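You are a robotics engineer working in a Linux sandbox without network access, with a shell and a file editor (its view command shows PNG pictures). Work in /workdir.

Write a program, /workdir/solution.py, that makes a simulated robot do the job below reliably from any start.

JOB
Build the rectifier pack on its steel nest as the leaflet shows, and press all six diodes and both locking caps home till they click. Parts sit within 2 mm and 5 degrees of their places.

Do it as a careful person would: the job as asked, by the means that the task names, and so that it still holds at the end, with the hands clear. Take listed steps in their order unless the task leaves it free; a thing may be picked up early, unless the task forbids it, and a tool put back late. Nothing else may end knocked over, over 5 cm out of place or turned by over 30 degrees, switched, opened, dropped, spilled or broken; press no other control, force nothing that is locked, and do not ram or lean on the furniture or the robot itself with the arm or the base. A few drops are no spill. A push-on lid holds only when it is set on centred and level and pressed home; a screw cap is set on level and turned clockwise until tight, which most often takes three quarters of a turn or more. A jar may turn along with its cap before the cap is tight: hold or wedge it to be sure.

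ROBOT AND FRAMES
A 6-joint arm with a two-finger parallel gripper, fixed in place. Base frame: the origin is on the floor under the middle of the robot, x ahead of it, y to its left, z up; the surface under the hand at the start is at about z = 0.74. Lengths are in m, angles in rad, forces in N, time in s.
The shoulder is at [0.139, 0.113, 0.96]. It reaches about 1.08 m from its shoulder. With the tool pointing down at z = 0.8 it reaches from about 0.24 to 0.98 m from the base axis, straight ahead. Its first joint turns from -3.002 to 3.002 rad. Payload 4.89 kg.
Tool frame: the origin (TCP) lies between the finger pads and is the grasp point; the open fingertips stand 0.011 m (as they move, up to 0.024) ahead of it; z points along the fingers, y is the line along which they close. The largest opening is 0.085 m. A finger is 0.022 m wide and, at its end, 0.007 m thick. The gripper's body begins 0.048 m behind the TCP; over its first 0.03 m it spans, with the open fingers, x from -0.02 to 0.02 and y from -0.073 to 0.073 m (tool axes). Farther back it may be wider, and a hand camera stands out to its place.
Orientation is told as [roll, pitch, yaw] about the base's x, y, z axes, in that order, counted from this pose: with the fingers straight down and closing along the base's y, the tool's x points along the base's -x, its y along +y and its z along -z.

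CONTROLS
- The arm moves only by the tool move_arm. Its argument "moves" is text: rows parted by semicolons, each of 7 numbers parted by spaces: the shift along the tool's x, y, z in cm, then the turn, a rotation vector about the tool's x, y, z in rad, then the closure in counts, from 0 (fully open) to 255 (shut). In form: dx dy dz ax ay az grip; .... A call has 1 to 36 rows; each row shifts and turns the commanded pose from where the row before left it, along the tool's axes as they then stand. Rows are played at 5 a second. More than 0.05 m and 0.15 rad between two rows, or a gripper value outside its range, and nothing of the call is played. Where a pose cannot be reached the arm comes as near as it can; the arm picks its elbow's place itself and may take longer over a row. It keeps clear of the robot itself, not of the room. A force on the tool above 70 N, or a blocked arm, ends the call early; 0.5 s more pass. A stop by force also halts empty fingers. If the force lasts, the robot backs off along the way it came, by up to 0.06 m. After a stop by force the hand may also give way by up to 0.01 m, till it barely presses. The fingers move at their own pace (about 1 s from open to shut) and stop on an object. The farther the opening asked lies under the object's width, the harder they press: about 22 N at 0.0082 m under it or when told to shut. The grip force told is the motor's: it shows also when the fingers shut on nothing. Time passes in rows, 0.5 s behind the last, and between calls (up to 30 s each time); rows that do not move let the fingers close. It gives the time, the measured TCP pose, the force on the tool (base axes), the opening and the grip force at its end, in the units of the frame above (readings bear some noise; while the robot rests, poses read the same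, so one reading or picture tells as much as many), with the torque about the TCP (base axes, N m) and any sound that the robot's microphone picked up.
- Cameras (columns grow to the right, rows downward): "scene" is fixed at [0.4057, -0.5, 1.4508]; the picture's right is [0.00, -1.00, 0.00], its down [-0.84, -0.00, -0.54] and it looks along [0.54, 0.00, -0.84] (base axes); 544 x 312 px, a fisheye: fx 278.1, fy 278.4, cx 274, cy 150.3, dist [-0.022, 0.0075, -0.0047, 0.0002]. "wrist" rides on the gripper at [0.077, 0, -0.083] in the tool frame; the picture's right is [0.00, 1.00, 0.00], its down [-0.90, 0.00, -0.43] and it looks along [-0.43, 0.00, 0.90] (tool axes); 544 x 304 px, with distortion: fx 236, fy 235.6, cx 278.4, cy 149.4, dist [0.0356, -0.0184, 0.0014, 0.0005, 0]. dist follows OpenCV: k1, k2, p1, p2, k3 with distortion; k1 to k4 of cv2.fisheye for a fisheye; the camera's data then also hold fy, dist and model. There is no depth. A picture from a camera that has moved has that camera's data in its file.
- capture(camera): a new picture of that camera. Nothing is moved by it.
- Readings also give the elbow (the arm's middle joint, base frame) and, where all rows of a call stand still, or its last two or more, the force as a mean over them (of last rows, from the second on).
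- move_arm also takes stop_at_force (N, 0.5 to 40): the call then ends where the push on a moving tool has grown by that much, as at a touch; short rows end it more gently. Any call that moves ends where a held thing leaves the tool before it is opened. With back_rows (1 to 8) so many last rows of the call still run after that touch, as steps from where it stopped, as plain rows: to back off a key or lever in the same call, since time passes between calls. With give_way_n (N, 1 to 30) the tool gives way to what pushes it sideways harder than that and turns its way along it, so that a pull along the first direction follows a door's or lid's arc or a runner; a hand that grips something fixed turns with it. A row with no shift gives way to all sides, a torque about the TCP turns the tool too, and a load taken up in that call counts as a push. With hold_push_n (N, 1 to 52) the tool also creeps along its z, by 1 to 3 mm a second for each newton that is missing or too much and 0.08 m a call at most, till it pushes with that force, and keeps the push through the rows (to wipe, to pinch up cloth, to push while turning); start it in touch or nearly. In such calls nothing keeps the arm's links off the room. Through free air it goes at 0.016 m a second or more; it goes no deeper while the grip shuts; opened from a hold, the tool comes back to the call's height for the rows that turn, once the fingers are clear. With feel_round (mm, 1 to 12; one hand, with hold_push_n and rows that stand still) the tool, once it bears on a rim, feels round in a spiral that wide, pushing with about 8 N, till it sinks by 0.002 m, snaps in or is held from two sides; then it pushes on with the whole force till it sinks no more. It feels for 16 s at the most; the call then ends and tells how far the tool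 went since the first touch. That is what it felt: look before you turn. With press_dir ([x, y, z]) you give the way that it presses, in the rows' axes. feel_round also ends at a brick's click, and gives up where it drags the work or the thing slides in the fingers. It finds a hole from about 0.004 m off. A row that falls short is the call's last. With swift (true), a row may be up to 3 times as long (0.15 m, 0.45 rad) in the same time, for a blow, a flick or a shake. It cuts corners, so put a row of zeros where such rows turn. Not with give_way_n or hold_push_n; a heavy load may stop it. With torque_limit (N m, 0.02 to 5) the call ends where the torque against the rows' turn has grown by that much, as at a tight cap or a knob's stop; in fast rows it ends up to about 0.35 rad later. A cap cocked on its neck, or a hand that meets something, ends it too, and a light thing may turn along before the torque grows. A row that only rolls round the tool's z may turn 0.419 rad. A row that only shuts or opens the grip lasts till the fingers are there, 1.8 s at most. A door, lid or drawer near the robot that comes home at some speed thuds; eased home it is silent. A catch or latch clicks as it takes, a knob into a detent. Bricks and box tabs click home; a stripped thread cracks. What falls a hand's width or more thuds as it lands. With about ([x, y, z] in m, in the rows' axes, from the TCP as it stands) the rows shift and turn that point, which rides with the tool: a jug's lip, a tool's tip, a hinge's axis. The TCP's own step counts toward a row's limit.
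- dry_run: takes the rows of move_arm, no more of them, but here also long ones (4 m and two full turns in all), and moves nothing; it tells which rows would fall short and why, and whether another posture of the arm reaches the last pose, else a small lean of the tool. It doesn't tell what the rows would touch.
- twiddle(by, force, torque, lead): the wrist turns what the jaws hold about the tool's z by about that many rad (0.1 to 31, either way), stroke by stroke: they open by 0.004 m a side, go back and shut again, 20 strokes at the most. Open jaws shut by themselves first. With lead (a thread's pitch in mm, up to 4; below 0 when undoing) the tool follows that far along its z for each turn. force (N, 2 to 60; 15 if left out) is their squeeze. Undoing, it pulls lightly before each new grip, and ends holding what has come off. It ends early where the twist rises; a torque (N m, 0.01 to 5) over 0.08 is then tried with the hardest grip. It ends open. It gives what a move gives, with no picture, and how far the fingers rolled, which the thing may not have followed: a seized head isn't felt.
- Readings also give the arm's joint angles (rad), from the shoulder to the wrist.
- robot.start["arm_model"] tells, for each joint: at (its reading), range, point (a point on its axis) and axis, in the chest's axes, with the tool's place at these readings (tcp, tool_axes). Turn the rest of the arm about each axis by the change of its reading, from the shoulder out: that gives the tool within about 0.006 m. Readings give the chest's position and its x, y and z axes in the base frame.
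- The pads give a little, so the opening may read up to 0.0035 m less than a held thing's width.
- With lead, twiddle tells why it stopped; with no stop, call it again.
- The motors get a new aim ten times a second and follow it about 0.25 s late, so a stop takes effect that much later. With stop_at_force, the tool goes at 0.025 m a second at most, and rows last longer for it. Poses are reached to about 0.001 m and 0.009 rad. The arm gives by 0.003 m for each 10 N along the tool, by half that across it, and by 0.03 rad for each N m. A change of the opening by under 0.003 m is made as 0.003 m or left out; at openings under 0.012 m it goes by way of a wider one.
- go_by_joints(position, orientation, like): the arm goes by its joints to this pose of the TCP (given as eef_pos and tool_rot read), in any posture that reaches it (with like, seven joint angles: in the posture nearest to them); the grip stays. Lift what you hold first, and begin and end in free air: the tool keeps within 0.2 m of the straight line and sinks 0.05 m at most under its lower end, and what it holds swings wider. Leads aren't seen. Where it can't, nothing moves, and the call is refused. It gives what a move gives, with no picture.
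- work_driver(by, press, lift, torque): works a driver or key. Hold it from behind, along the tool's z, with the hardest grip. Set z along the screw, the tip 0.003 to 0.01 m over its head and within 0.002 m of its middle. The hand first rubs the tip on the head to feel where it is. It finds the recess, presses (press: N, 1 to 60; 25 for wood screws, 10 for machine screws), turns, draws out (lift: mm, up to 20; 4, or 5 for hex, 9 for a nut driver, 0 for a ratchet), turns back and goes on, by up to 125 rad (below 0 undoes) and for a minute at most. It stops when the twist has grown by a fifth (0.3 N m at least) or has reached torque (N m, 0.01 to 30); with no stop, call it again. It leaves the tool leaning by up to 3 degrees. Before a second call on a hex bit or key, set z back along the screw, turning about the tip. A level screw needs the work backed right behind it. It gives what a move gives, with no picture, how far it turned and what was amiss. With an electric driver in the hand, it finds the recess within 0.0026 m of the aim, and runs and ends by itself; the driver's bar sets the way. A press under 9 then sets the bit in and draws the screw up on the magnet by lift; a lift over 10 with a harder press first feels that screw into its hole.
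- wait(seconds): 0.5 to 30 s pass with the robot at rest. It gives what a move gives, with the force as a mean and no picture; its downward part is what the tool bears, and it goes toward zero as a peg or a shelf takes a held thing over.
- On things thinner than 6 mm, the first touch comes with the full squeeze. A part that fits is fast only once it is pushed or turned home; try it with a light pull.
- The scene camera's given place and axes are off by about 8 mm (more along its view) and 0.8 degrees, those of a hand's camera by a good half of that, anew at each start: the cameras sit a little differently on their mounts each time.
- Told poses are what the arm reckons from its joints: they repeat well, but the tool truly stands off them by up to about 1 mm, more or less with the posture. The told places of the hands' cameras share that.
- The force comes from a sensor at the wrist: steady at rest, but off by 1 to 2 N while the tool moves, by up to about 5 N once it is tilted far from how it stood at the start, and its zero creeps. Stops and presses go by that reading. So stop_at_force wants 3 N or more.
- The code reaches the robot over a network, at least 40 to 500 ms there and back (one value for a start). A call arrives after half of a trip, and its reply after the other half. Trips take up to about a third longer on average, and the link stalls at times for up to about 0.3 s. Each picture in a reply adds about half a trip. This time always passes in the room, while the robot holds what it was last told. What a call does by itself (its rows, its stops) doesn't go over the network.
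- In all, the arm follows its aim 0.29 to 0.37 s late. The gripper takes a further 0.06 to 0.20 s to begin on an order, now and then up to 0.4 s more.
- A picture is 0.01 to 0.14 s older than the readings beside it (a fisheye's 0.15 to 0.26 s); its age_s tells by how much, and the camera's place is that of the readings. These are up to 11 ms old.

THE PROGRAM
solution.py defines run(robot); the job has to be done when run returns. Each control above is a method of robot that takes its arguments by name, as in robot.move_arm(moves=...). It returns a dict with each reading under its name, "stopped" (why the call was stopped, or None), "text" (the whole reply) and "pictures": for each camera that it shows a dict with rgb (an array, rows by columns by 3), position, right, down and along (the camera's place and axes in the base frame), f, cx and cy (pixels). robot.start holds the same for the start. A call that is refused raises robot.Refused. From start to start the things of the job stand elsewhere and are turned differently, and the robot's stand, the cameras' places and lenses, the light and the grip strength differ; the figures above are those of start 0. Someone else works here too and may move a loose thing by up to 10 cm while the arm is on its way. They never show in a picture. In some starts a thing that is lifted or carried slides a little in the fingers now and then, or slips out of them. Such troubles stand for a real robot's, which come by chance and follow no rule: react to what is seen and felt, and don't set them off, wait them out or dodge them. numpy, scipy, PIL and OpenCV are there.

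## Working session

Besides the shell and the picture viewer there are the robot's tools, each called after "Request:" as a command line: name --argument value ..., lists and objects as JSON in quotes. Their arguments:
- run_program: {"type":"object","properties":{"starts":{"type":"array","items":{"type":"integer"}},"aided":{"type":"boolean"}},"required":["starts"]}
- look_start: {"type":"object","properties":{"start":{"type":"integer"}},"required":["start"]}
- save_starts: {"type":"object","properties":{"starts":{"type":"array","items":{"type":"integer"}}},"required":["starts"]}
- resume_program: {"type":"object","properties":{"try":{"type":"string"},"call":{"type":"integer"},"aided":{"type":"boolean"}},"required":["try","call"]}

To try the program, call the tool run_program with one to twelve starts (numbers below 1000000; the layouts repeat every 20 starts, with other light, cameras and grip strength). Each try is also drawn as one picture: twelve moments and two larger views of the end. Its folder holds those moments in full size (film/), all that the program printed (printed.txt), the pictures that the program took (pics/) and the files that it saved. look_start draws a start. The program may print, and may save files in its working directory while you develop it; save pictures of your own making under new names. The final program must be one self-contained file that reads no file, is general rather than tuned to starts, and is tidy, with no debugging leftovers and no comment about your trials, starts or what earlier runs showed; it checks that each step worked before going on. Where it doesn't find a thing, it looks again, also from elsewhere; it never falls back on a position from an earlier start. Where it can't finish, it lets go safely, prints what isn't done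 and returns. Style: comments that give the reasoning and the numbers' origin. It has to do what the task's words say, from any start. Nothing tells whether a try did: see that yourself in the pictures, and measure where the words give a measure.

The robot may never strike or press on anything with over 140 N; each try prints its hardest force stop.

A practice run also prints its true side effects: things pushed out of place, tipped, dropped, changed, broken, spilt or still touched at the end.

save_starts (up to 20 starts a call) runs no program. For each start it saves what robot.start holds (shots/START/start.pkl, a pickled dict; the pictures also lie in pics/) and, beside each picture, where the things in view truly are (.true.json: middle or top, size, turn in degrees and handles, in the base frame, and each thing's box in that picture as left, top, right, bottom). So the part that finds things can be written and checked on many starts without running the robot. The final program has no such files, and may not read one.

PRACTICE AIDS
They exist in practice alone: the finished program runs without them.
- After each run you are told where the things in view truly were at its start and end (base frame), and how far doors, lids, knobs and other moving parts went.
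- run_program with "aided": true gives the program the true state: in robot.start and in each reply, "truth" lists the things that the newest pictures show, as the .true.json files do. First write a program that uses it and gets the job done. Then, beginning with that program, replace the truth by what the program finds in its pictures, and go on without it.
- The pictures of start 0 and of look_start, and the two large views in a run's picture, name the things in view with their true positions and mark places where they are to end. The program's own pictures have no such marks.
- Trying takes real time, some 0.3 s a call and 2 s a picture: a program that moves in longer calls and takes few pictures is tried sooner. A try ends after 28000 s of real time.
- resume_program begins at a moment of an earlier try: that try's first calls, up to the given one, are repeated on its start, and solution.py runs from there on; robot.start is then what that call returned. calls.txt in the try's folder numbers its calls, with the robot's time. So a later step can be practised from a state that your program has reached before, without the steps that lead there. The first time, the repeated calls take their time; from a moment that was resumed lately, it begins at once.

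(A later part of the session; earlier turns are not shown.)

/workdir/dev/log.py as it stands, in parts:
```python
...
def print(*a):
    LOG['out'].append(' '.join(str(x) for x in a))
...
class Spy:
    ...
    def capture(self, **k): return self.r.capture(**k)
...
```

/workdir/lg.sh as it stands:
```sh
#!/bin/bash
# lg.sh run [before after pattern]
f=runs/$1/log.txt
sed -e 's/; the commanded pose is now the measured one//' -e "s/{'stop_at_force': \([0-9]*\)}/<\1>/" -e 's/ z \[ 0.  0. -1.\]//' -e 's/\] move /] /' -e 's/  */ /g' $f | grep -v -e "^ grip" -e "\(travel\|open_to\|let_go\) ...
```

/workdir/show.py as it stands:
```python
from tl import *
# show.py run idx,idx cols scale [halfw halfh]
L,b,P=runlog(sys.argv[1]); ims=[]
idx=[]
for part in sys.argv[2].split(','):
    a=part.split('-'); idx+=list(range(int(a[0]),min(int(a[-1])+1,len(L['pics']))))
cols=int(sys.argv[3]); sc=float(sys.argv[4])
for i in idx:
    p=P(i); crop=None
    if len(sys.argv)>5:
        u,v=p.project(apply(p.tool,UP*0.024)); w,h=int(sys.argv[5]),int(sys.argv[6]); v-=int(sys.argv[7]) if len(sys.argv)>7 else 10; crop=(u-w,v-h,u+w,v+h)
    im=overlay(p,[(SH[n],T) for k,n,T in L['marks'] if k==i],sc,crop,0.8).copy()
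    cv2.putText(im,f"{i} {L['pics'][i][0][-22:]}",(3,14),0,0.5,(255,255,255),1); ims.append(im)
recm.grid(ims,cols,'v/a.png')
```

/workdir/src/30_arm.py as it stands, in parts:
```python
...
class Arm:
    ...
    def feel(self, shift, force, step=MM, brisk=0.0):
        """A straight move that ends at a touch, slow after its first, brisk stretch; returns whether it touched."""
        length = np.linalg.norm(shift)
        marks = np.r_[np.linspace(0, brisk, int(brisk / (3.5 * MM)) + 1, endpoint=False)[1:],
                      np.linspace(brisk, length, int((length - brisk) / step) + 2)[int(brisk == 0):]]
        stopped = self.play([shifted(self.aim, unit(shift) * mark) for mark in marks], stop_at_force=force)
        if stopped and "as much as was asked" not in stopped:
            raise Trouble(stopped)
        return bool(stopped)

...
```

```bash
cd /workdir; ./lg.sh 014_start4 0 22 "take locking cap" | cut -c1-150; echo; ./lg.sh 014_start2 24 6 "won't go" | cut -c1-150; echo; ./lg.sh 014_start7 10 14 "doesn't stand" | cut -c1-150
```

```text
 take locking cap put [ -30.7 -203.1 30.3] yaw 165.0 open 25.0 cost 0.00
[300] take/feel <5> tips [ -30.7 -203.7 5.9] gap 24.8 F [-0.7 0.4 0.1] 
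[302] pic 56 take
 held locking cap moved [-0.59 -0.01 0. ] [ 0. -0. -0.] agree 0.71 like 0.88
[303] take tips [ -30.8 -203.2 62.1] gap 13.6 F [-0.9 0.3 -0.1] 
[305] pic 57 put
 held locking cap moved [0.02 0. 0. ] [-0. 0. -0.] agree 0.72 like 0.86
 refit large heat sink [ 0.2 -0.2 16. ] yaw 0.0 z [0. 0. 1.] agree 0.46
[306] put tips [ -5.1 -35.8 67. ] gap 13.6 F [-0.8 -0.1 0.2] 
[307] put/feel <8> tips [ -4.6 -35.5 43.5] gap 13.6 F [-2.4 0.4 7.7] 
 left 1.58 [ 0.44 0.15 1.58 1.7 -2.26 -2.03]
[312] pic 58 look_at_pack
 sits 1.05
[314] finish/press/feel <4> tips [ -3.8 -35.4 49.3] gap 5.3 F [-0.3 0.2 1.2] stopped in row 12: TOUCH ['heard: snap']
 press 2.76
[315] finish/press/feel <26> tips [ -3.6 -35.6 49.2] gap 4.4 F [-0.5 0.4 3.4] stopped in row 16: TOUCH 
 press 2.66
[320] pic 59 approach
 found locking cap 1.15 [ -52.2 -276.8 0. ] yaw 0.0 z [0. 0. 1.]
 take locking cap put [ -52.2 -276.8 30.3] yaw -180.0 open 25.0 cost 0.00
[322] take/feel <5> tips [ -51.7 -276.8 5.6] gap 24.8 F [-0.7 0.1 0.7] 
[324] pic 60 take
 held locking cap moved [-0.04 -0.02 0. ] [-0. 0. 0.] agree 0.64 like 0.93
[325] take tips [ -51.7 -276.8 61.9] gap 14.0 F [-0.4 0.2 0. ] 
[327] pic 61 put
 held locking cap moved [-0.11 -0.11 0. ] [-0. 0. 0.] agree 0.53 like 0.83
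 refit large heat sink [ 0.1 -0.3 16. ] yaw -0.2 z [0. 0. 1.] agree 0.42
[328] put tips [-4.8 34.8 64.7] gap 14.0 F [-0.5 -0.2 0.6] 
[329] put/feel <8> tips [-4.2 35.3 43.5] gap 14.0 F [-0.5 0.7 1.2] stopped in row 17: TOUCH 
 left 2.3 [ 0.26 -0.19 2.3 -1.84 -1.27 3.12]
[334] pic 62 look_at_pack
 sits 1.01
[336] finish/press/feel <4> tips [-4.3 36.3 49.5] gap 5.5 F [-0.7 0.3 1.3] stopped in row 14: TOUCH 
 press 2.95
[337] finish/press/feel <26> tips [-3.7 35.7 47.9] gap 0.0 F [-1.2 0. 3.7] stopped in row 18: TOUCH ['heard: snap']
 press 1.25
[342] pic 63 look_at_pack

 left 2.89 [ 0.66 -0.87 2.89 4.33 -4.27 -0.38]
[134] pic 27 look_at_pack
 sits 0.8
[136] finish/press/feel <4> tips [30. 42.4 32.7] gap 2.8 F [0.2 0. 0.9] stopped in row 15: TOUCH 
 press 1.3
[137] finish/press/feel <26> tips [30.7 42.5 31.5] gap 2.5 F [0.2 0.5 4. ] stopped in row 18: TOUCH ['heard: snap']
 press 0.1
[142] pic 28 approach
 found lead frame 0.87 [-83.7 49.3 0. ] yaw -135.2 z [0. 0. 1.]
 take lead frame put [-91.1 16.3 25.5] yaw 167.3 open 29.3 cost 0.57
[144] take/feel <5> tips [-91. 16.4 1.5] gap 28.8 F [-0.5 -0.7 0.7] 
[146] take tips [-91.6 16.5 61.8] gap 18.5 F [0.2 0. 0. ] 
[148] pic 29 put
 held lead frame moved [ 1.49 -0.27 -0.21] [-1. -2.7 -1. ] agree 0.32 like 0.00
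 refit large heat sink [ 0.2 0.7 16. ] yaw -0.6 z [0. 0. 1.] agree 0.30
[149] put tips [28.7 17.5 53.1] gap 18.5 F [ 1.9 -4.9 1.9] 
[150] put/feel <8> tips [28.7 19. 26.9] gap 18.5 F [ 1.5 -5.5 9.3] 
 left 3.42 [ 0.39 -0.04 3.42 -8.55 -6.71 5.85]
[152] pic 30 put
 held lead frame moved [-2.96 0.45 0.28] [ 0.1 -2.1 -1.5] agree 0.30 like 0.00
 refit large heat sink [-0.5 -0.1 16. ] yaw -0.2 z [0. 0. 1.] agree 0.10
[153] put tips [29.7 15.3 53.4] gap 16.8 F [-0.8 -0.2 -0.7] 
[154] put/feel <8> tips [29.8 15.1 44.6] gap 16.8 F [-0.4 -0.9 0.4] stopped in row 13: TOUCH 
 left 20.69 [ 0.34 -0.21 20.69 -7.42 7.89 -1.11]
Trying again: the lead frame won't go into its place
[156] free/lay_aside/set_down/feel <3> tips [-110.3 -64.6 15.9] gap 16.8 F [-0.1 -0.8 1.3] stopped in row 5: TOUCH 
[161] pic 31 retrieve
[163] pic 32 retrieve
 found lead frame 0.64 [-141. -80. 0.] yaw -9.7 z [0. 0. 1.]
[166] pic 33 approach
 found lead frame 0.56 [-142. -75.9 0. ] yaw -8.8 z [0. 0. 1.]

[319] pic 58 put
 held red diode moved [-0.08 0.02 0. ] [-0. -0. -0.] agree 0.51 like 0.66
 refit small heat sink [ 0.3 0.6 30. ] yaw 0.3 z [0. 0. 1.] agree 0.67
[320] put tips [16.5 24.1 61.4] gap 11.5 F [ 0.4 -0.3 -0.3] 
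[321] put/feel <8> tips [17. 23.9 41.3] gap 11.5 F [-0.1 0.1 2.5] 
 left 0.8 [ 0.22 -0.68 0.8 0.82 -0.57 1.47]
[326] pic 59 look_at_pack
 sits 0.85
[328] finish/press/feel <4> tips [17.1 23.8 46.2] gap 2.2 F [0.1 0.6 4. ] 
 press 0.84
Trying again: the red diode doesn't stand in its place
[333] pic 60 look_at_pack
 sits 0.87
[335] finish/press/feel <4> tips [16.9 23.9 46.6] gap 1.4 F [0.5 0. 1.1] stopped in row 15: TOUCH 
 press 1.16
[336] finish/press/feel <26> tips [17.4 24.2 45.4] gap 1.4 F [ 0.2 -0.1 3.7] stopped in row 20: TOUCH ['heard: snap']
 press -0.04
[341] pic 61 approach
 found locking cap 1.15 [ 48.5 -217.3 0. ] yaw -0.1 z [0. 0. 1.]
 take locking cap put [ 48.5 -217.3 30.3] yaw 164.9 open 25.0 cost 0.00
[343] take/feel <5> tips [ 48.8 -217.7 6.3] gap 24.8 F [0.4 0.3 0. ] 
[345] pic 62 take
 held locking cap moved [-0.73 -0.16 0. ] [-0. -0. -0.] agree 0.52 like 0.92
[346] take tips [ 48.6 -217.9 62. ] gap 14.0 F [ 0.5 0.1 -0.5] 
[348] pic 63 put
```

```bash
cd /workdir; python3 show.py 014_start2 28,29,30,31 2 1.35; grep -e snap -e "   press" runs/014_start4/log.txt | cut -c1-150 | sed 's/move finish.press.feel//; s/stop_at_force//; s/  */ /g'
```

```text
 press 1.23
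[77] {'': 26} tips [52.8 0.1 31.3] gap 1.2 F [-1.2 0.2 4.1] stopped in row 17: TOUCH ['heard: snap']
 press -0.17
 press 1.12
[112] {'': 26} tips [ 30.2 -42.7 31.5] gap 1.6 F [-0.7 -0.1 2.3] stopped in row 17: TOUCH ['heard: snap']
 press 0.12
 press 1.22
[147] {'': 26} tips [29.7 42.6 31.3] gap 1.6 F [-0.5 0.4 2.6] stopped in row 17: TOUCH ['heard: snap']
 press -0.08
 press 1.18
[217] {'': 26} tips [29.2 0. 45.4] gap 1.6 F [-0.6 0.1 3.6] stopped in row 17: TOUCH ['heard: snap']
 press -0.02
 press 1.26
[255] {'': 26} tips [ 17.2 -24. 45.5] gap 1.6 F [-0.8 -0.1 3.6] stopped in row 17: TOUCH ['heard: snap']
 press 0.16
 press 1.16
[293] {'': 26} tips [16.6 24. 45.6] gap 1.6 F [-1.3 0.3 3.8] stopped in row 17: TOUCH ['heard: snap']
 press 0.26
[314] {'': 4} tips [ -3.8 -35.4 49.3] gap 5.3 F [-0.3 0.2 1.2] stopped in row 12: TOUCH ['heard: snap']
 press 2.76
 press 2.66
 press 2.95
[337] {'': 26} tips [-3.7 35.7 47.9] gap 0.0 F [-1.2 0. 3.7] stopped in row 18: TOUCH ['heard: snap']
 press 1.25
```

View /workdir/v/a.png

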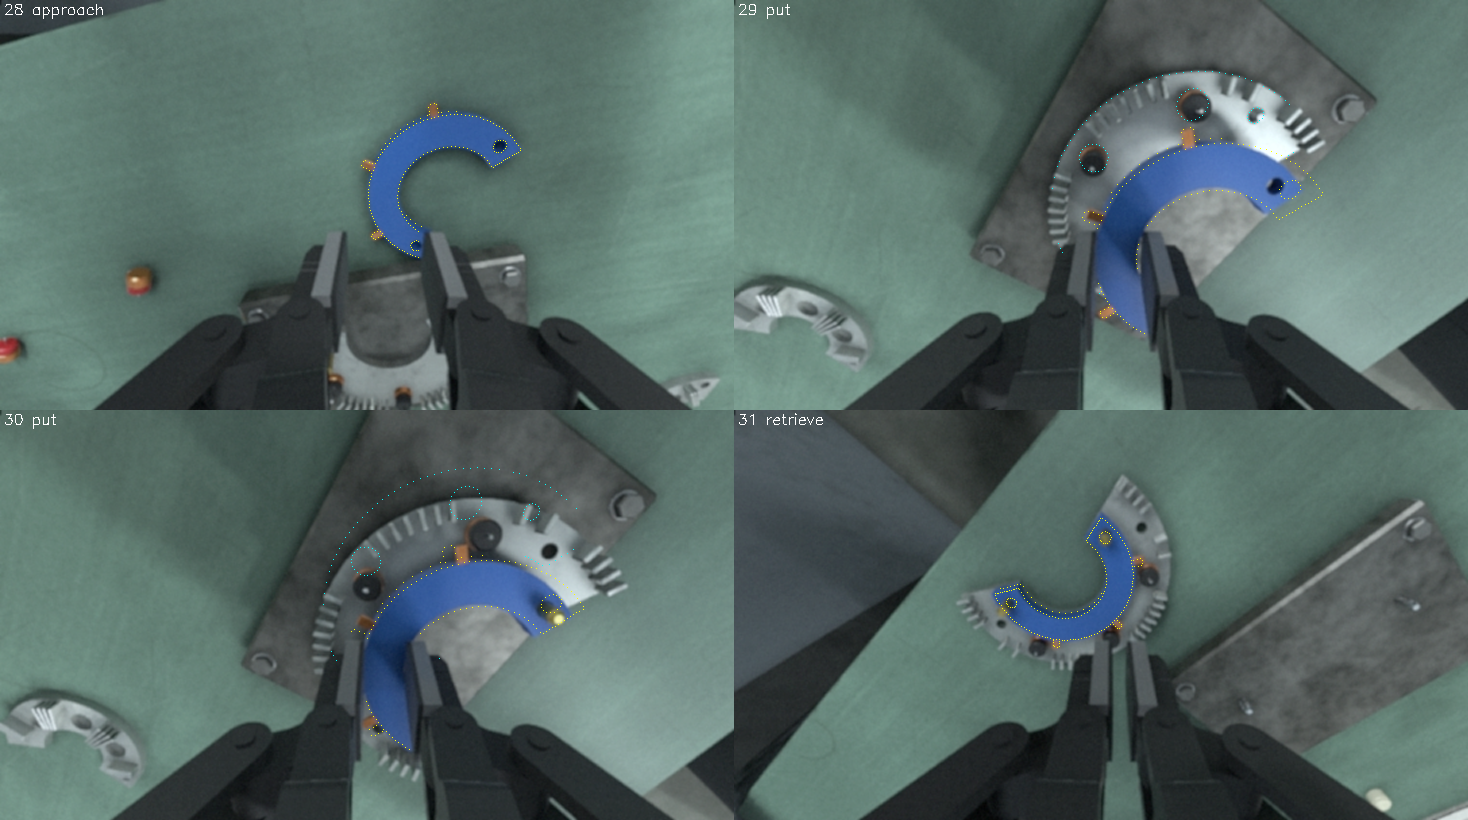

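```bash
cd /workdir; sed -n '305,318p' runs/014_start4/calls.txt; cat > solution.py <<'EOF'
import numpy as np
def run(robot):
    def show(tag, r):
        print(tag, np.round(np.array(r['eef_pos'])*1000,1), np.round(r['wrist_force'],1), round(r['finger_gap']*1000,1), [l for l in r['text'].split('\n') if 'heard' in l], (r['stopped'] or '')[:20])
    show('start', robot.start)
    g=240
    for f in (4, 8, 14, 20, 26, 33, 40):
        r=robot.move_arm(moves=';'.join([f'0 0 0.05 0 0 0 {g}']*36), stop_at_force=f); show(f, r)
        r=robot.move_arm(moves=';'.join([f'0 0 -0.1 0 0 0 {g}']*2+[f'0 0 0 0 0 0 {g}'])); show('  up', r)
    r=robot.move_arm(moves=f'0 0 -2 0 0 0 200;0 0 0 0 0 0 200'); robot.capture(camera='wrist')
EOF
```

```text
305 593.9 s capture
306 595.1 s move_arm
307 599.2 s move_arm
308 600.9 s move_arm
309 602.1 s move_arm
310 603.4 s move_arm
311 605.0 s move_arm
312 605.1 s capture
313 607.0 s move_arm
314 610.0 s move_arm
315 613.8 s move_arm
316 615.1 s move_arm
317 616.1 s move_arm
318 619.1 s move_arm
```

Request:
resume_program --try "014_start4" --call 314

```text
start 4: the program ran to its end; ended at 654 s after 16 calls; force stops 0; side effects: none; picture: runs/015_start4/film.png
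truly, at the start (base frame, m): large heat sink middle [0.549, 0.23, 0.754], turned 92.0 degrees; lead frame middle [0.674, 0.173, 0.744], turned -130.0 degrees; small heat sink middle [0.735, -0.124, 0.747], turned -89.0 degrees; black diode middle [0.724, 0.081, 0.746], turned -91.0 degrees; black diode middle [0.556, 0.039, 0.746], turned -117.0 degrees; black diode middle [0.489, 0.021, 0.746], turned 92.0 degrees; red diode middle [0.758, 0.097, 0.746], turned -97.0 degrees; locking cap middle [0.596, -0.173, 0.746], turned -97.0 degrees; locking cap middle [0.575, -0.247, 0.746], turned -37.0 degrees
truly, at the end (base frame, m): large heat sink middle [0.647, 0.03, 0.77], turned -90.0 degrees; lead frame middle [0.644, 0.032, 0.766], turned -90.0 degrees; small heat sink middle [0.642, 0.03, 0.777], turned -90.0 degrees; black diode middle [0.657, -0.013, 0.768], turned 88.0 degrees; black diode middle [0.657, 0.073, 0.768], turned 73.0 degrees; red diode middle [0.644, 0.054, 0.782], turned 70.0 degrees; red diode middle [0.657, 0.03, 0.782], turned 108.0 degrees; red diode middle [0.644, 0.006, 0.782], turned 107.0 degrees; locking cap middle [0.622, -0.006, 0.784], turned -88.0 degrees; rectifier leaflet middle [0.977, 0.0, 0.873], turned -100.0 degrees; bearing carton middle [0.652, 0.355, 0.748], turned -85.0 degrees; regulator carton middle [0.537, 0.355, 0.75], turned -4.0 degrees
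truly, parts that move: brown mailer right inner wall turns from 90 (shut) to 0 (open) degrees: 0 at the start, 0 to 0 on the way, 0 at the end; brown mailer right wall top turns from 90 (shut) to 0 (open) degrees: 0 at the start, 0 to 0 on the way, 0 at the end; brown mailer right back ear turns from 90 (shut) to 0 (open) degrees: 0 at the start, 0 to 0 on the way, 0 at the end; brown mailer right outer wall turns from 90 (shut) to 0 (open) degrees: -0 at the start, -0 to -0 on the way, -0 at the end; brown mailer right front ear turns from 90 (shut) to 0 (open) degrees: -0 at the start, -0 to -0 on the way, -0 at the end
start [623.4  -5.3 813.7] [-0.3  0.2  1.2] 5.3 ['heard: snap'] stopped in row 12: t
4 [623.3  -5.3 813.7] [-0.2  0.   0.6] 5.3 [] stopped in row 5: th
  up [623.2  -5.2 815.8] [-0.3 -0.2  0.1] 5.3 [] 
8 [623.6  -5.2 813.8] [-0.2  0.   0.7] 5.3 [] stopped in row 11: t
  up [623.3  -5.5 815.7] [-0.3 -0.1  0.1] 5.3 [] 
14 [623.4  -5.2 813.8] [-0.7 -0.3  2. ] 3.9 [] stopped in row 17: t
  up [623.3  -5.5 814.6] [-0.6  0.3  0.2] 5.3 [] 
20 [623.4  -5.5 813.6] [-0.7 -0.1  2.4] 4.4 [] stopped in row 23: t
  up [622.2  -5.1 814.5] [-0.6 -0.1  0.2] 5.3 [] 
26 [622.7  -5.5 813.6] [-0.9 -0.1  3.4] 4.8 [] stopped in row 27: t
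  up [622.8  -5.6 814.5] [-0.2 -0.1  0.3] 5.3 [] 
33 [623.6  -6.  813.5] [0.3 0.3 5. ] 4.4 [] stopped in row 31: t
  up [622.8  -5.6 814.5] [-0.4  0.1  0.4] 5.3 [] 
40 [623.2  -5.9 813.6] [-1.2  0.5  5.6] 3.9 [] stopped in row 36: t
  up [623.2  -6.2 814.6] [-0.7  0.   0.2] 5.3 []
```

```bash
cd /workdir; ls; wc -l src/*.py; cat build.sh; cat src/10_base.py src/20_shapes.py src/30_arm.py
```

```text
__pycache__
ba.py
ba8.pkl
build.sh
cands.pkl
core.py
dev
ed.py
edges.py
geo.py
lg.sh
lib0.py
mont.py
old
pad.pkl
pics
recm.py
runs
sheet.py
shots
show.py
solution.py
src
start0
survey.pkl
t1.py
t2.py
t3.py
t4.py
t5.py
t6.py
t7.py
t_cal.py
t_cal2.py
t_fing.py
t_pad.py
t_pad2.py
t_x.py
tl.py
v
  109 src/10_base.py
  222 src/20_shapes.py
  175 src/30_arm.py
  318 src/40_vision.py
  282 src/50_bench.py
  166 src/60_find.py
   77 src/70_grips.py
  241 src/80_hand.py
  158 src/90_job.py
 1748 total
#!/bin/bash
cd /workdir; cat src/*.py > core.py; cat core.py "$@" > solution.py; python3 -m py_compile solution.py
"""Builds the rectifier pack on its steel nest, guided by the wrist camera.

The leaflet's order: large heat sink on the nest's pins, three black diodes in its
pockets, lead frame and small heat sink on its posts, three red diodes in the small
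sink's pockets, two locking caps on the posts.

Poses are 4x4 matrices, lengths in m. Each part is a small wire model whose edges are
fitted to pictures. All pins, posts and diodes have a lead-in of 1.3 mm or more, which
takes up the arm's own 0.7 mm.
"""
import collections
import copy
import functools
import itertools

import cv2
import numpy as np
from scipy.spatial.transform import Rotation

MM = 1e-3
DEG = np.pi / 180
UP = np.array([0.0, 0.0, 1.0])
BENCH_Z = 0.74  # as told; the nest's measured height replaces it


class Trouble(Exception):
    """A step went wrong in a way that a new look and a new attempt may mend."""


def rot(vector):
    return Rotation.from_rotvec(vector).as_matrix()


def rotvec(matrix):
    return Rotation.from_matrix(matrix).as_rotvec()


def pose(position=(0, 0, 0), axes=np.eye(3)):
    T = np.eye(4)
    T[:3, :3], T[:3, 3] = axes, position
    return T


def flat(position, yaw=0.0):
    return pose(position, rot(UP * yaw))


def inv(T):
    return pose(-T[:3, :3].T @ T[:3, 3], T[:3, :3].T)


def apply(T, points):
    return np.asarray(points) @ T[:3, :3].T + T[:3, 3]


def shifted(T, shift):
    return pose(T[:3, 3] + shift, T[:3, :3])


def raised(T, height):
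    return shifted(T, UP * height)


def nudged(T, step):
    """T shifted by step[:3] and turned about its own origin by step[3:], in the outer axes."""
    return pose(T[:3, 3] + step[:3], rot(step[3:]) @ T[:3, :3])


def offset(T, origin):
    """The step that nudges origin to T."""
    return np.r_[T[:3, 3] - origin[:3, 3], rotvec(T[:3, :3] @ origin[:3, :3].T)]


def is_near(T, other, distance, angle):
    step = offset(T, other)
    return np.linalg.norm(step[:3]) < distance and np.linalg.norm(step[3:]) < angle


def polar(radius, angle, z=0.0):
    return np.stack(np.broadcast_arrays(radius * np.cos(angle), radius * np.sin(angle), z), -1)


def heading(vector):
    return np.arctan2(vector[1], vector[0])


def wrap(angle):
    return (angle + np.pi) % (2 * np.pi) - np.pi


def unit(vectors):
    return vectors / (np.linalg.norm(vectors, axis=-1, keepdims=True) + 1e-12)


def apart(a, b):
    """Distance in plan view."""
    return float(np.hypot(a[0] - b[0], a[1] - b[1]))


def spaced(first, last, count):
    return first + (last - first) * (np.arange(count) + 0.5) / count


def lattice(*axes):
    return np.stack(np.meshgrid(*axes, indexing="ij"), -1).reshape(-1, len(axes)).astype(float)


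def disc(radius):
    return cv2.getStructuringElement(cv2.MORPH_ELLIPSE, (2 * int(radius) + 1,) * 2)


# ---------------------------------------------------------------- the parts' shapes

class Shape:
    """Edges to look for in pictures, and the solids that hide them or stand in the way.

    Sizes are given in mm and kept in m. An edge point carries its direction and the
    normals of the two faces that meet there: it shows if either faces the camera.
    """

    def __init__(self, name, colour="metal"):
        self.name, self.colour = name, colour
        self.skin = {}  # for each colour, points of the surface with their normals
        self.edges = np.zeros((0, 12))
        self.outline = np.zeros((0, 3))  # points that bound it
        self.flanks = np.zeros((0, 5))  # point on the axis, radius, slope: outlines of round things
        self.boxes = np.zeros((0, 7))  # middle, yaw, half sizes
        self.drums = np.zeros((0, 5))  # x, y, foot, top, radius
        self.ring = None  # inner radius, outer radius, half angle, thickness

    def edge(self, points, along, face_a, face_b):
        self.edges = np.vstack([self.edges, np.hstack(np.broadcast_arrays(points * MM, along, face_a, face_b))])
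        self.outline = np.vstack([self.outline, points * MM])

    def line(self, a, b, face_a, face_b, count):
        a, b = np.array(a, float), np.array(b, float)
        self.edge(a + (b - a) * spaced(0, 1, count)[:, None], unit(b - a), face_a, face_b)

    def arc(self, centre, radius, z, half, count, face_a=(0, 1), face_b=(0, 1)):
        """Faces are given as (outward, upward)."""
        a = spaced(-half, half, count)
        self.edge(centre + polar(radius, a, z), polar(1, a + np.pi / 2),
                  polar(face_a[0], a, face_a[1]), polar(face_b[0], a, face_b[1]))

    def plate(self, inner, outer, half, thick):
        """A ring sector about the origin, its middle on the x axis."""
        self.ring = (inner * MM, outer * MM, half, thick * MM)
        for radius, out, count in ((inner, -1, 50), (outer, 1, 90)):
            self.arc(0, radius, thick, half, count, (0, 1), (out, 0))
            self.arc(0, radius, 0, half, count // 2, (out, 0), (out, 0))
        for side in (-1, 1):
            a, face = side * half, polar(1, side * (half + np.pi / 2))
            self.line(polar(inner, a, thick), polar(outer, a, thick), UP, face, 14)
            self.line(polar(inner, a), polar(outer, a), face, face, 7)

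    def fin(self, angle, inner, outer, width, foot, top, outlined=False):
        half = np.array([outer - inner, width, top - foot]) / 2 * MM
        self.boxes = np.vstack([self.boxes, [*polar((inner + outer) / 2, angle, (foot + top) / 2) * MM, angle, *half]])
        if outlined:
            across = polar(width / 2, angle + np.pi / 2)
            root, end = polar(inner, angle, top), polar(outer, angle, top)
            self.line(root + across, end + across, UP, UP, 3)
            self.line(root - across, end - across, UP, UP, 3)
            self.line(end - across, end + across, UP, UP, 2)

    def turned(self, centre, profile, rims, count=16, along=5):
        """A round thing from its (radius, z) profile; rims lists the corners that show as circles."""
        profile = np.array(profile, float)
        step = np.diff(profile, axis=0)
        faces = unit(np.c_[step[:, 1], -step[:, 0]])
        for i in rims:
            self.arc(centre, *profile[i], np.pi, count, faces[max(i - 1, 0)], faces[min(i, len(faces) - 1)])
        rings = centre + polar(profile[:, :1], spaced(0, 2 * np.pi, count), profile[:, 1:])
        self.outline = np.vstack([self.outline, rings.reshape(-1, 3) * MM])
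        for (radius, z), (grow, rise) in zip(profile, step):
            if rise > 2:
                for t in spaced(0, 1, along):
                    flank = [*(centre + UP * (z + t * rise)) * MM, (radius + t * grow) * MM, grow / rise]
                    self.flanks = np.vstack([self.flanks, flank])
                drum = np.array([*centre[:2], z, z + rise, min(radius, radius + grow)]) * MM
                self.drums = np.vstack([self.drums, drum])

    def paint(self, colour, rings):
        """Rings of surface points, each as (radius, z, outward, upward)."""
        a = spaced(-np.pi, np.pi, 14)
        self.skin[colour] = np.vstack([np.c_[polar(r, a, z) * MM, polar(out, a, up)] for r, z, out, up in rings])

    def seen_from(self, eye):
        """Points and directions of the edges that show from eye (in the shape's frame)."""
        sight = unit(eye - self.edges[:, :3])
        facing = np.maximum((sight * self.edges[:, 6:9]).sum(1), (sight * self.edges[:, 9:]).sum(1)) > 0.15
        points, along = [self.edges[facing, :3]], [self.edges[facing, 3:6]]
        sight = eye - self.flanks[:, :3]
        reach = np.hypot(sight[:, 0], sight[:, 1]) + 1e-9
        cosine = (self.flanks[:, 3] + self.flanks[:, 4] * sight[:, 2]) / reach
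        ok = (abs(cosine) < 0.9) & (reach > 0.25 * abs(sight[:, 2]))
        for side in (-1, 1):
            a = np.arctan2(sight[ok, 1], sight[ok, 0]) + side * np.arccos(cosine[ok])
            points.append(self.flanks[ok, :3] + polar(self.flanks[ok, 3], a))
            along.append(polar(self.flanks[ok, 4], a, 1.0))
        points, along = np.vstack(points), np.vstack(along)
        shown = ~self.hides(points, eye)
        return points[shown], along[shown]

    def on_ring(self, points, grow=0.0):
        inner, outer, half, _ = self.ring
        radius = np.hypot(points[..., 0], points[..., 1])
        beyond = (abs(np.arctan2(points[..., 1], points[..., 0])) - half) * radius
        return (radius > inner - grow) & (radius < outer + grow) & (beyond < grow)

    def hides(self, points, eye, grow=-0.2 * MM):
        """Which of the points the shape's solids, grown by so much, hide from eye."""
        ray = unit(eye - points) + 1e-12
        start = points + ray * 0.6 * MM
        hidden = np.zeros(len(points), bool)
        for box in self.boxes:
            axes = rot(UP * box[3])
            origin, way = (start - box[:3]) @ axes, ray @ axes
            a, b = (-box[4:] - grow - origin) / way, (box[4:] + grow - origin) / way
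            hidden |= np.maximum(np.minimum(a, b).max(1), 0) < np.maximum(a, b).min(1)
        for x, y, foot, top, radius in self.drums:
            a, b = (foot - start[:, 2]) / ray[:, 2], (top - start[:, 2]) / ray[:, 2]
            enter, leave = np.maximum(np.minimum(a, b), 0), np.maximum(a, b)
            origin, way = start[:, :2] - [x, y], ray[:, :2]
            nearest = np.clip(-(origin * way).sum(1) / (way ** 2).sum(1), enter, leave)
            hidden |= (leave > enter) & (np.linalg.norm(origin + way * nearest[:, None], axis=1) < radius + grow)
        if self.ring:
            for z in np.linspace(0, self.ring[3], 3):
                t = (z - start[:, 2]) / ray[:, 2]
                hidden |= (t > 0) & self.on_ring(start + ray * t[:, None], grow)
        return hidden

    def height(self, points, grow=0.0):
        """Top of the upright shape over points of its plan view; -inf beside it."""
        top = np.full(points.shape[:-1], -np.inf)
        if self.ring:
            top[self.on_ring(points, grow)] = self.ring[3]
        for box in self.boxes:
            local = abs((points - box[:3]) @ rot(UP * box[3]))
            inside = (local[..., 0] < box[4] + grow) & (local[..., 1] < box[5] + grow)
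            top[inside] = np.maximum(top[inside], box[2] + box[6])
        for x, y, _, high, radius in self.drums:
            inside = np.hypot(points[..., 0] - x, points[..., 1] - y) < radius + grow
            top[inside] = np.maximum(top[inside], high)
        return top


# All sizes below are measured from close pictures of the parts, to about 0.2 mm.
POSTS = polar(36.0, np.array([-98, 98]) * DEG)
POCKET_ANGLES = np.array([0, -55, 55]) * DEG
LARGE_HOLES = polar(54.0, np.array([-85, 85]) * DEG)
NEST_TOP = 16 * MM


def make_nest():
    """Origin on the bench under the arc's centre; the arc goes over the wider side, +x."""
    nest = Shape("steel nest")
    x = LARGE_HOLES[0, 0]
    front, back, side = x - 42.9, x + 73.9, 87.4
    corners = np.array([[front, -side, 0], [back, -side, 0], [back, side, 0], [front, side, 0]])
    for a, b in zip(corners, np.roll(corners, -1, 0)):
        along = unit(b - a)
        a, b, face = a + 4 * along, b - 4 * along, np.cross(along, UP)
        nest.line(a + 15.4 * UP, b + 15.4 * UP, UP, face, 40)
        nest.line(a, b, face, face, 16)
    nest.boxes = np.array([[(front + back) / 2, 0, 8, 0, (back - front) / 2, side, 8]]) * MM
    for pin in LARGE_HOLES:
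        nest.turned(pin, [(3, 16), (3, 24), (1.5, 28), (0, 28)], [2], along=3)
    for corner in corners:  # bolt heads
        x, y = corner[:2] - 10 * np.sign(corner[:2])
        nest.drums = np.vstack([nest.drums, np.array([x, y, 16, 21.5, 6.5]) * MM])
    return nest


def make_large():
    sink = Shape("large heat sink")
    sink.plate(27, 65, 112 * DEG, 6)
    for hole, post in zip(LARGE_HOLES, POSTS):
        sink.arc(hole, 3.2, 6, np.pi, 16)
        sink.turned(post, [(2.9, 6), (2.9, 25.5), (1.5, 28), (0, 28)], [2], 8, 6)
    for angle in POCKET_ANGLES:
        sink.arc(polar(52, angle), 6.5, 6, np.pi, 24)
    for angle in (*np.linspace(12, 43, 7), 67, 76, 94, 99.3, 104.6, 110):
        for side in (-1, 1):
            sink.fin(side * angle * DEG, 56, 65, 1.7, 6, 14)
    return sink


def make_frame():
    frame = Shape("lead frame", "blue")
    frame.plate(27, 43, 111 * DEG, 8)
    for hole in POSTS:
        frame.arc(hole, 3.3, 8, np.pi, 16)
    for angle in POCKET_ANGLES + 12 * DEG:  # copper tabs
        frame.fin(angle, 43.5, 49.3, 4, 6, 7.2, outlined=True)
    return frame


def make_small():
    sink = Shape("small heat sink")
    sink.plate(19, 43, 111 * DEG, 6)
    for hole in POSTS:
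        sink.arc(hole, 3.3, 6, np.pi, 16)
    for angle in POCKET_ANGLES:
        sink.arc(polar(29, angle), 6.5, 6, np.pi, 24)
    for angle in (21, 25.3, 29.7, 34, 73.3, 76.6, 80):
        for side in (-1, 1):
            sink.fin(side * angle * DEG, 26, 42, 1.5, 6, 14)
    return sink


def make_diode(colour):
    """Origin under the copper base; then the coloured body, then the lead."""
    diode = Shape(colour + " diode", colour)
    profile = [(0, 0), (5.7, 0), (6.3, 0.6), (6.3, 6.8), (5.55, 6.8), (5.55, 12.8), (0.6, 12.8), (0.6, 19)]
    diode.turned(np.zeros(3), profile, [2, 4, 5], 32)
    diode.flanks = diode.flanks[diode.flanks[:, 3] > MM]  # the lead is thinner than the blur
    diode.paint("copper", [(4, 0, 0, -1), (6.3, 1.5, 1, 0), (6.3, 3.5, 1, 0), (6.3, 5.5, 1, 0), (6.1, 6.8, 0, 0.3)])
    diode.paint(colour, [(5.55, 8, 1, 0), (5.55, 10, 1, 0), (5.55, 12, 1, 0), (4.2, 12.8, 0, 1)])
    return diode


def make_cap():
    cap = Shape("locking cap", "cream")
    cap.turned(np.zeros(3), [(7, 0), (7, 10.5), (5.5, 12), (0, 12)], [0, 1], 32, 6)
    cap.paint("cream", [(5.5, 0, 0, -1), (7, 1, 1, 0), (7, 4, 1, 0), (7, 7, 1, 0), (7, 10, 1, 0), (4.5, 12, 0, 1)])
    return cap


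NEST, LARGE, FRAME, SMALL = make_nest(), make_large(), make_frame(), make_small()
BLACK, RED, CAP = make_diode("black"), make_diode("red"), make_cap()


# ---------------------------------------------------------------- the arm

FINGERS_DOWN = np.diag([-1.0, 1.0, -1.0])
OPENING = 85 * MM
CAMERA_MOUNT = np.array([0.077, 0.0, -0.083])  # as told, in the tool frame
PAD_HALF, PAD_THICK = 11 * MM, 7 * MM


def tip_ahead(gap):
    """How far the fingertips stand ahead of the TCP: they swing on 57 mm links."""
    return np.sqrt((57.15 * MM) ** 2 - (gap / 2 - 5.5 * MM) ** 2) - 32.85 * MM


def hand_axes(yaw, pitch=0.0):
    """Tool axes; at pitch 0 the fingers point down and the camera looks toward yaw.

    A positive pitch leans the wrist toward yaw and lifts the camera away from the bench.
    """
    return rot(UP * yaw) @ rot([0, pitch, 0]) @ FINGERS_DOWN


def tips_at(point, axes, gap):
    """The tool pose that has the point midway between the fingertips."""
    return pose(point - axes[:, 2] * tip_ahead(gap), axes)


def lean_and_yaw(axes):
    """Splits tool axes into a turn about the vertical and, after it, a lean."""
    across = np.cross(-UP, axes[:, 2])
    lean = unit(across) * np.arctan2(np.linalg.norm(across), -axes[2, 2])
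    return lean, heading(-(rot(-lean) @ axes)[:, 0])


class Arm:
    """Turns poses into move_arm rows.

    Rows add to the commanded pose, which the arm follows only to 0.7 mm and which is
    never told. So it is reckoned here (aim) and drawn gently toward the readings.
    """

    def __init__(self, robot):
        self.robot = robot
        self.reading = robot.start
        self.clicked = False
        self.closure = 0
        self.biases = []
        self.note_bias(robot.start["pictures"]["wrist"])
        self.aim = self.pose
        model = robot.start["arm_model"]
        point, axis = np.array(model["point"]), np.array(model["axis"])
        self.base = point[0] + robot.start["chest position"]
        self.wrist_side = (point[5] - point[0]) @ axis[1]
        self.forearm_side = (point[4] - point[0]) @ axis[1]
        self.upper_arm = np.linalg.norm(np.cross(point[3] - point[1], axis[1]))
        self.forearm = np.linalg.norm(np.cross(point[4] - point[3], axis[1]))
        self.wrist_link = np.linalg.norm(np.cross(point[6] - point[5], axis[6]))
        self.tool_length = (np.array(model["tcp"]) - point[5]) @ axis[6]
        self.roll_range = model["range"][6][1]

    def note_bias(self, picture):
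        """The TCP's readings and the camera's told places differ by a fixed shift; the latter count."""
        told = apply(pose(self.reading["eef_pos"], self.axes), CAMERA_MOUNT)
        self.biases.append(picture["position"] - told)

    @property
    def axes(self):
        return Rotation.from_euler("xyz", self.reading["tool_rot"]).as_matrix() @ FINGERS_DOWN

    @property
    def pose(self):
        return pose(self.reading["eef_pos"] + np.median(self.biases[-9:], 0), self.axes)

    @property
    def gap(self):
        return self.reading["finger_gap"]

    @property
    def tips(self):
        return apply(self.pose, UP * tip_ahead(self.gap))

    @property
    def force(self):
        return np.array(self.reading["wrist_force"])

    def swing(self, T):
        """The first joint's angle for a tool pose."""
        wrist = T[:3, 3] - self.tool_length * T[:3, 2] - self.base
        return heading(wrist) - np.arcsin(min(1.0, self.wrist_side / np.hypot(*wrist[:2])))

    def links(self, T):
        """Elbow, forearm's end and the two wrist joints for a tool pose; None if out of reach."""
        swing = self.swing(T)
        out, side = polar(1, swing), polar(1, swing + np.pi / 2)
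        link = np.cross(T[:3, 2], side)
        wrist = T[:3, 3] - self.tool_length * T[:3, 2]
        bend = wrist - self.wrist_link * unit(link)
        end = bend - side * (self.wrist_side - self.forearm_side)
        x, z = (end - self.base) @ out, end[2] - self.base[2]
        span = np.hypot(x, z)
        roll = np.arctan2(unit(link) @ T[:3, 1], -unit(link) @ T[:3, 0])
        if not 0.22 < span < self.upper_arm + self.forearm - 0.004:
            return None
        if np.linalg.norm(link) < 0.3 or abs(roll) > self.roll_range - 0.01:
            return None
        rise = np.arctan2(z, x) + np.arccos(
            (self.upper_arm ** 2 + span ** 2 - self.forearm ** 2) / (2 * self.upper_arm * span))
        elbow = self.base + side * self.forearm_side + self.upper_arm * (out * np.cos(rise) + UP * np.sin(rise))
        return elbow, end, bend, wrist

    def between(self, start, goal, step, turn):
        """Poses along a straight way; the yaw goes the way round that the last joint allows."""
        (lean0, yaw0), (lean1, yaw1) = lean_and_yaw(start[:3, :3]), lean_and_yaw(goal[:3, :3])
        swing0, swing1 = self.swing(start), self.swing(goal)
        spin = wrap(yaw1 - swing1) - wrap(yaw0 - swing0) + wrap(swing1 - swing0)
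        shift = goal[:3, 3] - start[:3, 3]
        count = int(max(np.linalg.norm(shift) / step, np.hypot(spin, np.linalg.norm(lean1 - lean0)) / turn) + 0.999)
        return [pose(start[:3, 3] + t * shift, rot(lean0 + t * (lean1 - lean0)) @ hand_axes(yaw0 + t * spin))
                for t in np.linspace(0, 1, max(count, 1) + 1)[1:]]

    def play(self, poses, **options):
        """Sends the poses as rows; returns why the arm stopped early, or None."""
        for first in range(0, len(poses), 36):
            rows, start, last = [], self.aim, self.aim
            for T in poses[first:first + 36]:
                step = inv(last) @ T
                numbers = (*step[:3, 3] * 100, *rotvec(step[:3, :3]))
                rows.append(" ".join(f"{n:.5f}" for n in numbers) + f" {self.closure}")
                last = T
            try:
                self.reading = self.robot.move_arm(moves=";".join(rows), **options)
            except self.robot.Refused as refusal:
                raise Trouble(f"a move was refused: {refusal}") from refusal
            self.aim = last
            self.clicked |= any(sound in str(self.reading["text"]).lower() for sound in ("snap", "click"))
            stopped = self.reading["stopped"]
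            if stopped and "row's line" in stopped:  # the command is cut back along the way only
                way = unit(last[:3, 3] - start[:3, 3])
                self.aim = shifted(last, way * (way @ (self.pose[:3, 3] - last[:3, 3])))
            elif stopped:
                self.aim = self.pose
            if stopped:
                return stopped
        return None

    def move(self, *goals, step=0.04, turn=0.14):
        """A move through free air."""
        poses = [self.aim]
        for goal in goals:
            poses += self.between(poses[-1], goal, step, turn)
        stopped = self.play(poses[1:] + poses[-1:])
        if stopped:
            raise Trouble(stopped)
        error = offset(self.pose, self.aim)
        if np.linalg.norm(error[:3]) > 5 * MM:
            self.aim = self.pose
            raise Trouble("the arm fell short of a pose")
        self.aim = nudged(self.aim, error * (1.0 if np.linalg.norm(error[:3]) > 1.5 * MM else 0.3))

    def feel(self, shift, force, step=MM, brisk=0.0):
        """A straight move that ends at a touch, slow after its first, brisk stretch; returns whether it touched."""
        length = np.linalg.norm(shift)
        marks = np.r_[np.linspace(0, brisk, int(brisk / (3.5 * MM)) + 1, endpoint=False)[1:],
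                      np.linspace(brisk, length, int((length - brisk) / step) + 2)[int(brisk == 0):]]
        stopped = self.play([shifted(self.aim, unit(shift) * mark) for mark in marks], stop_at_force=force)
        if stopped and "as much as was asked" not in stopped:
            raise Trouble(stopped)
        return bool(stopped)

    def open_to(self, gap):
        closure = int(np.clip(round(255 * (1 - gap / OPENING)), 0, 255))
        if closure != self.closure:
            self.closure = closure
            self.play([self.aim] * 2)
```

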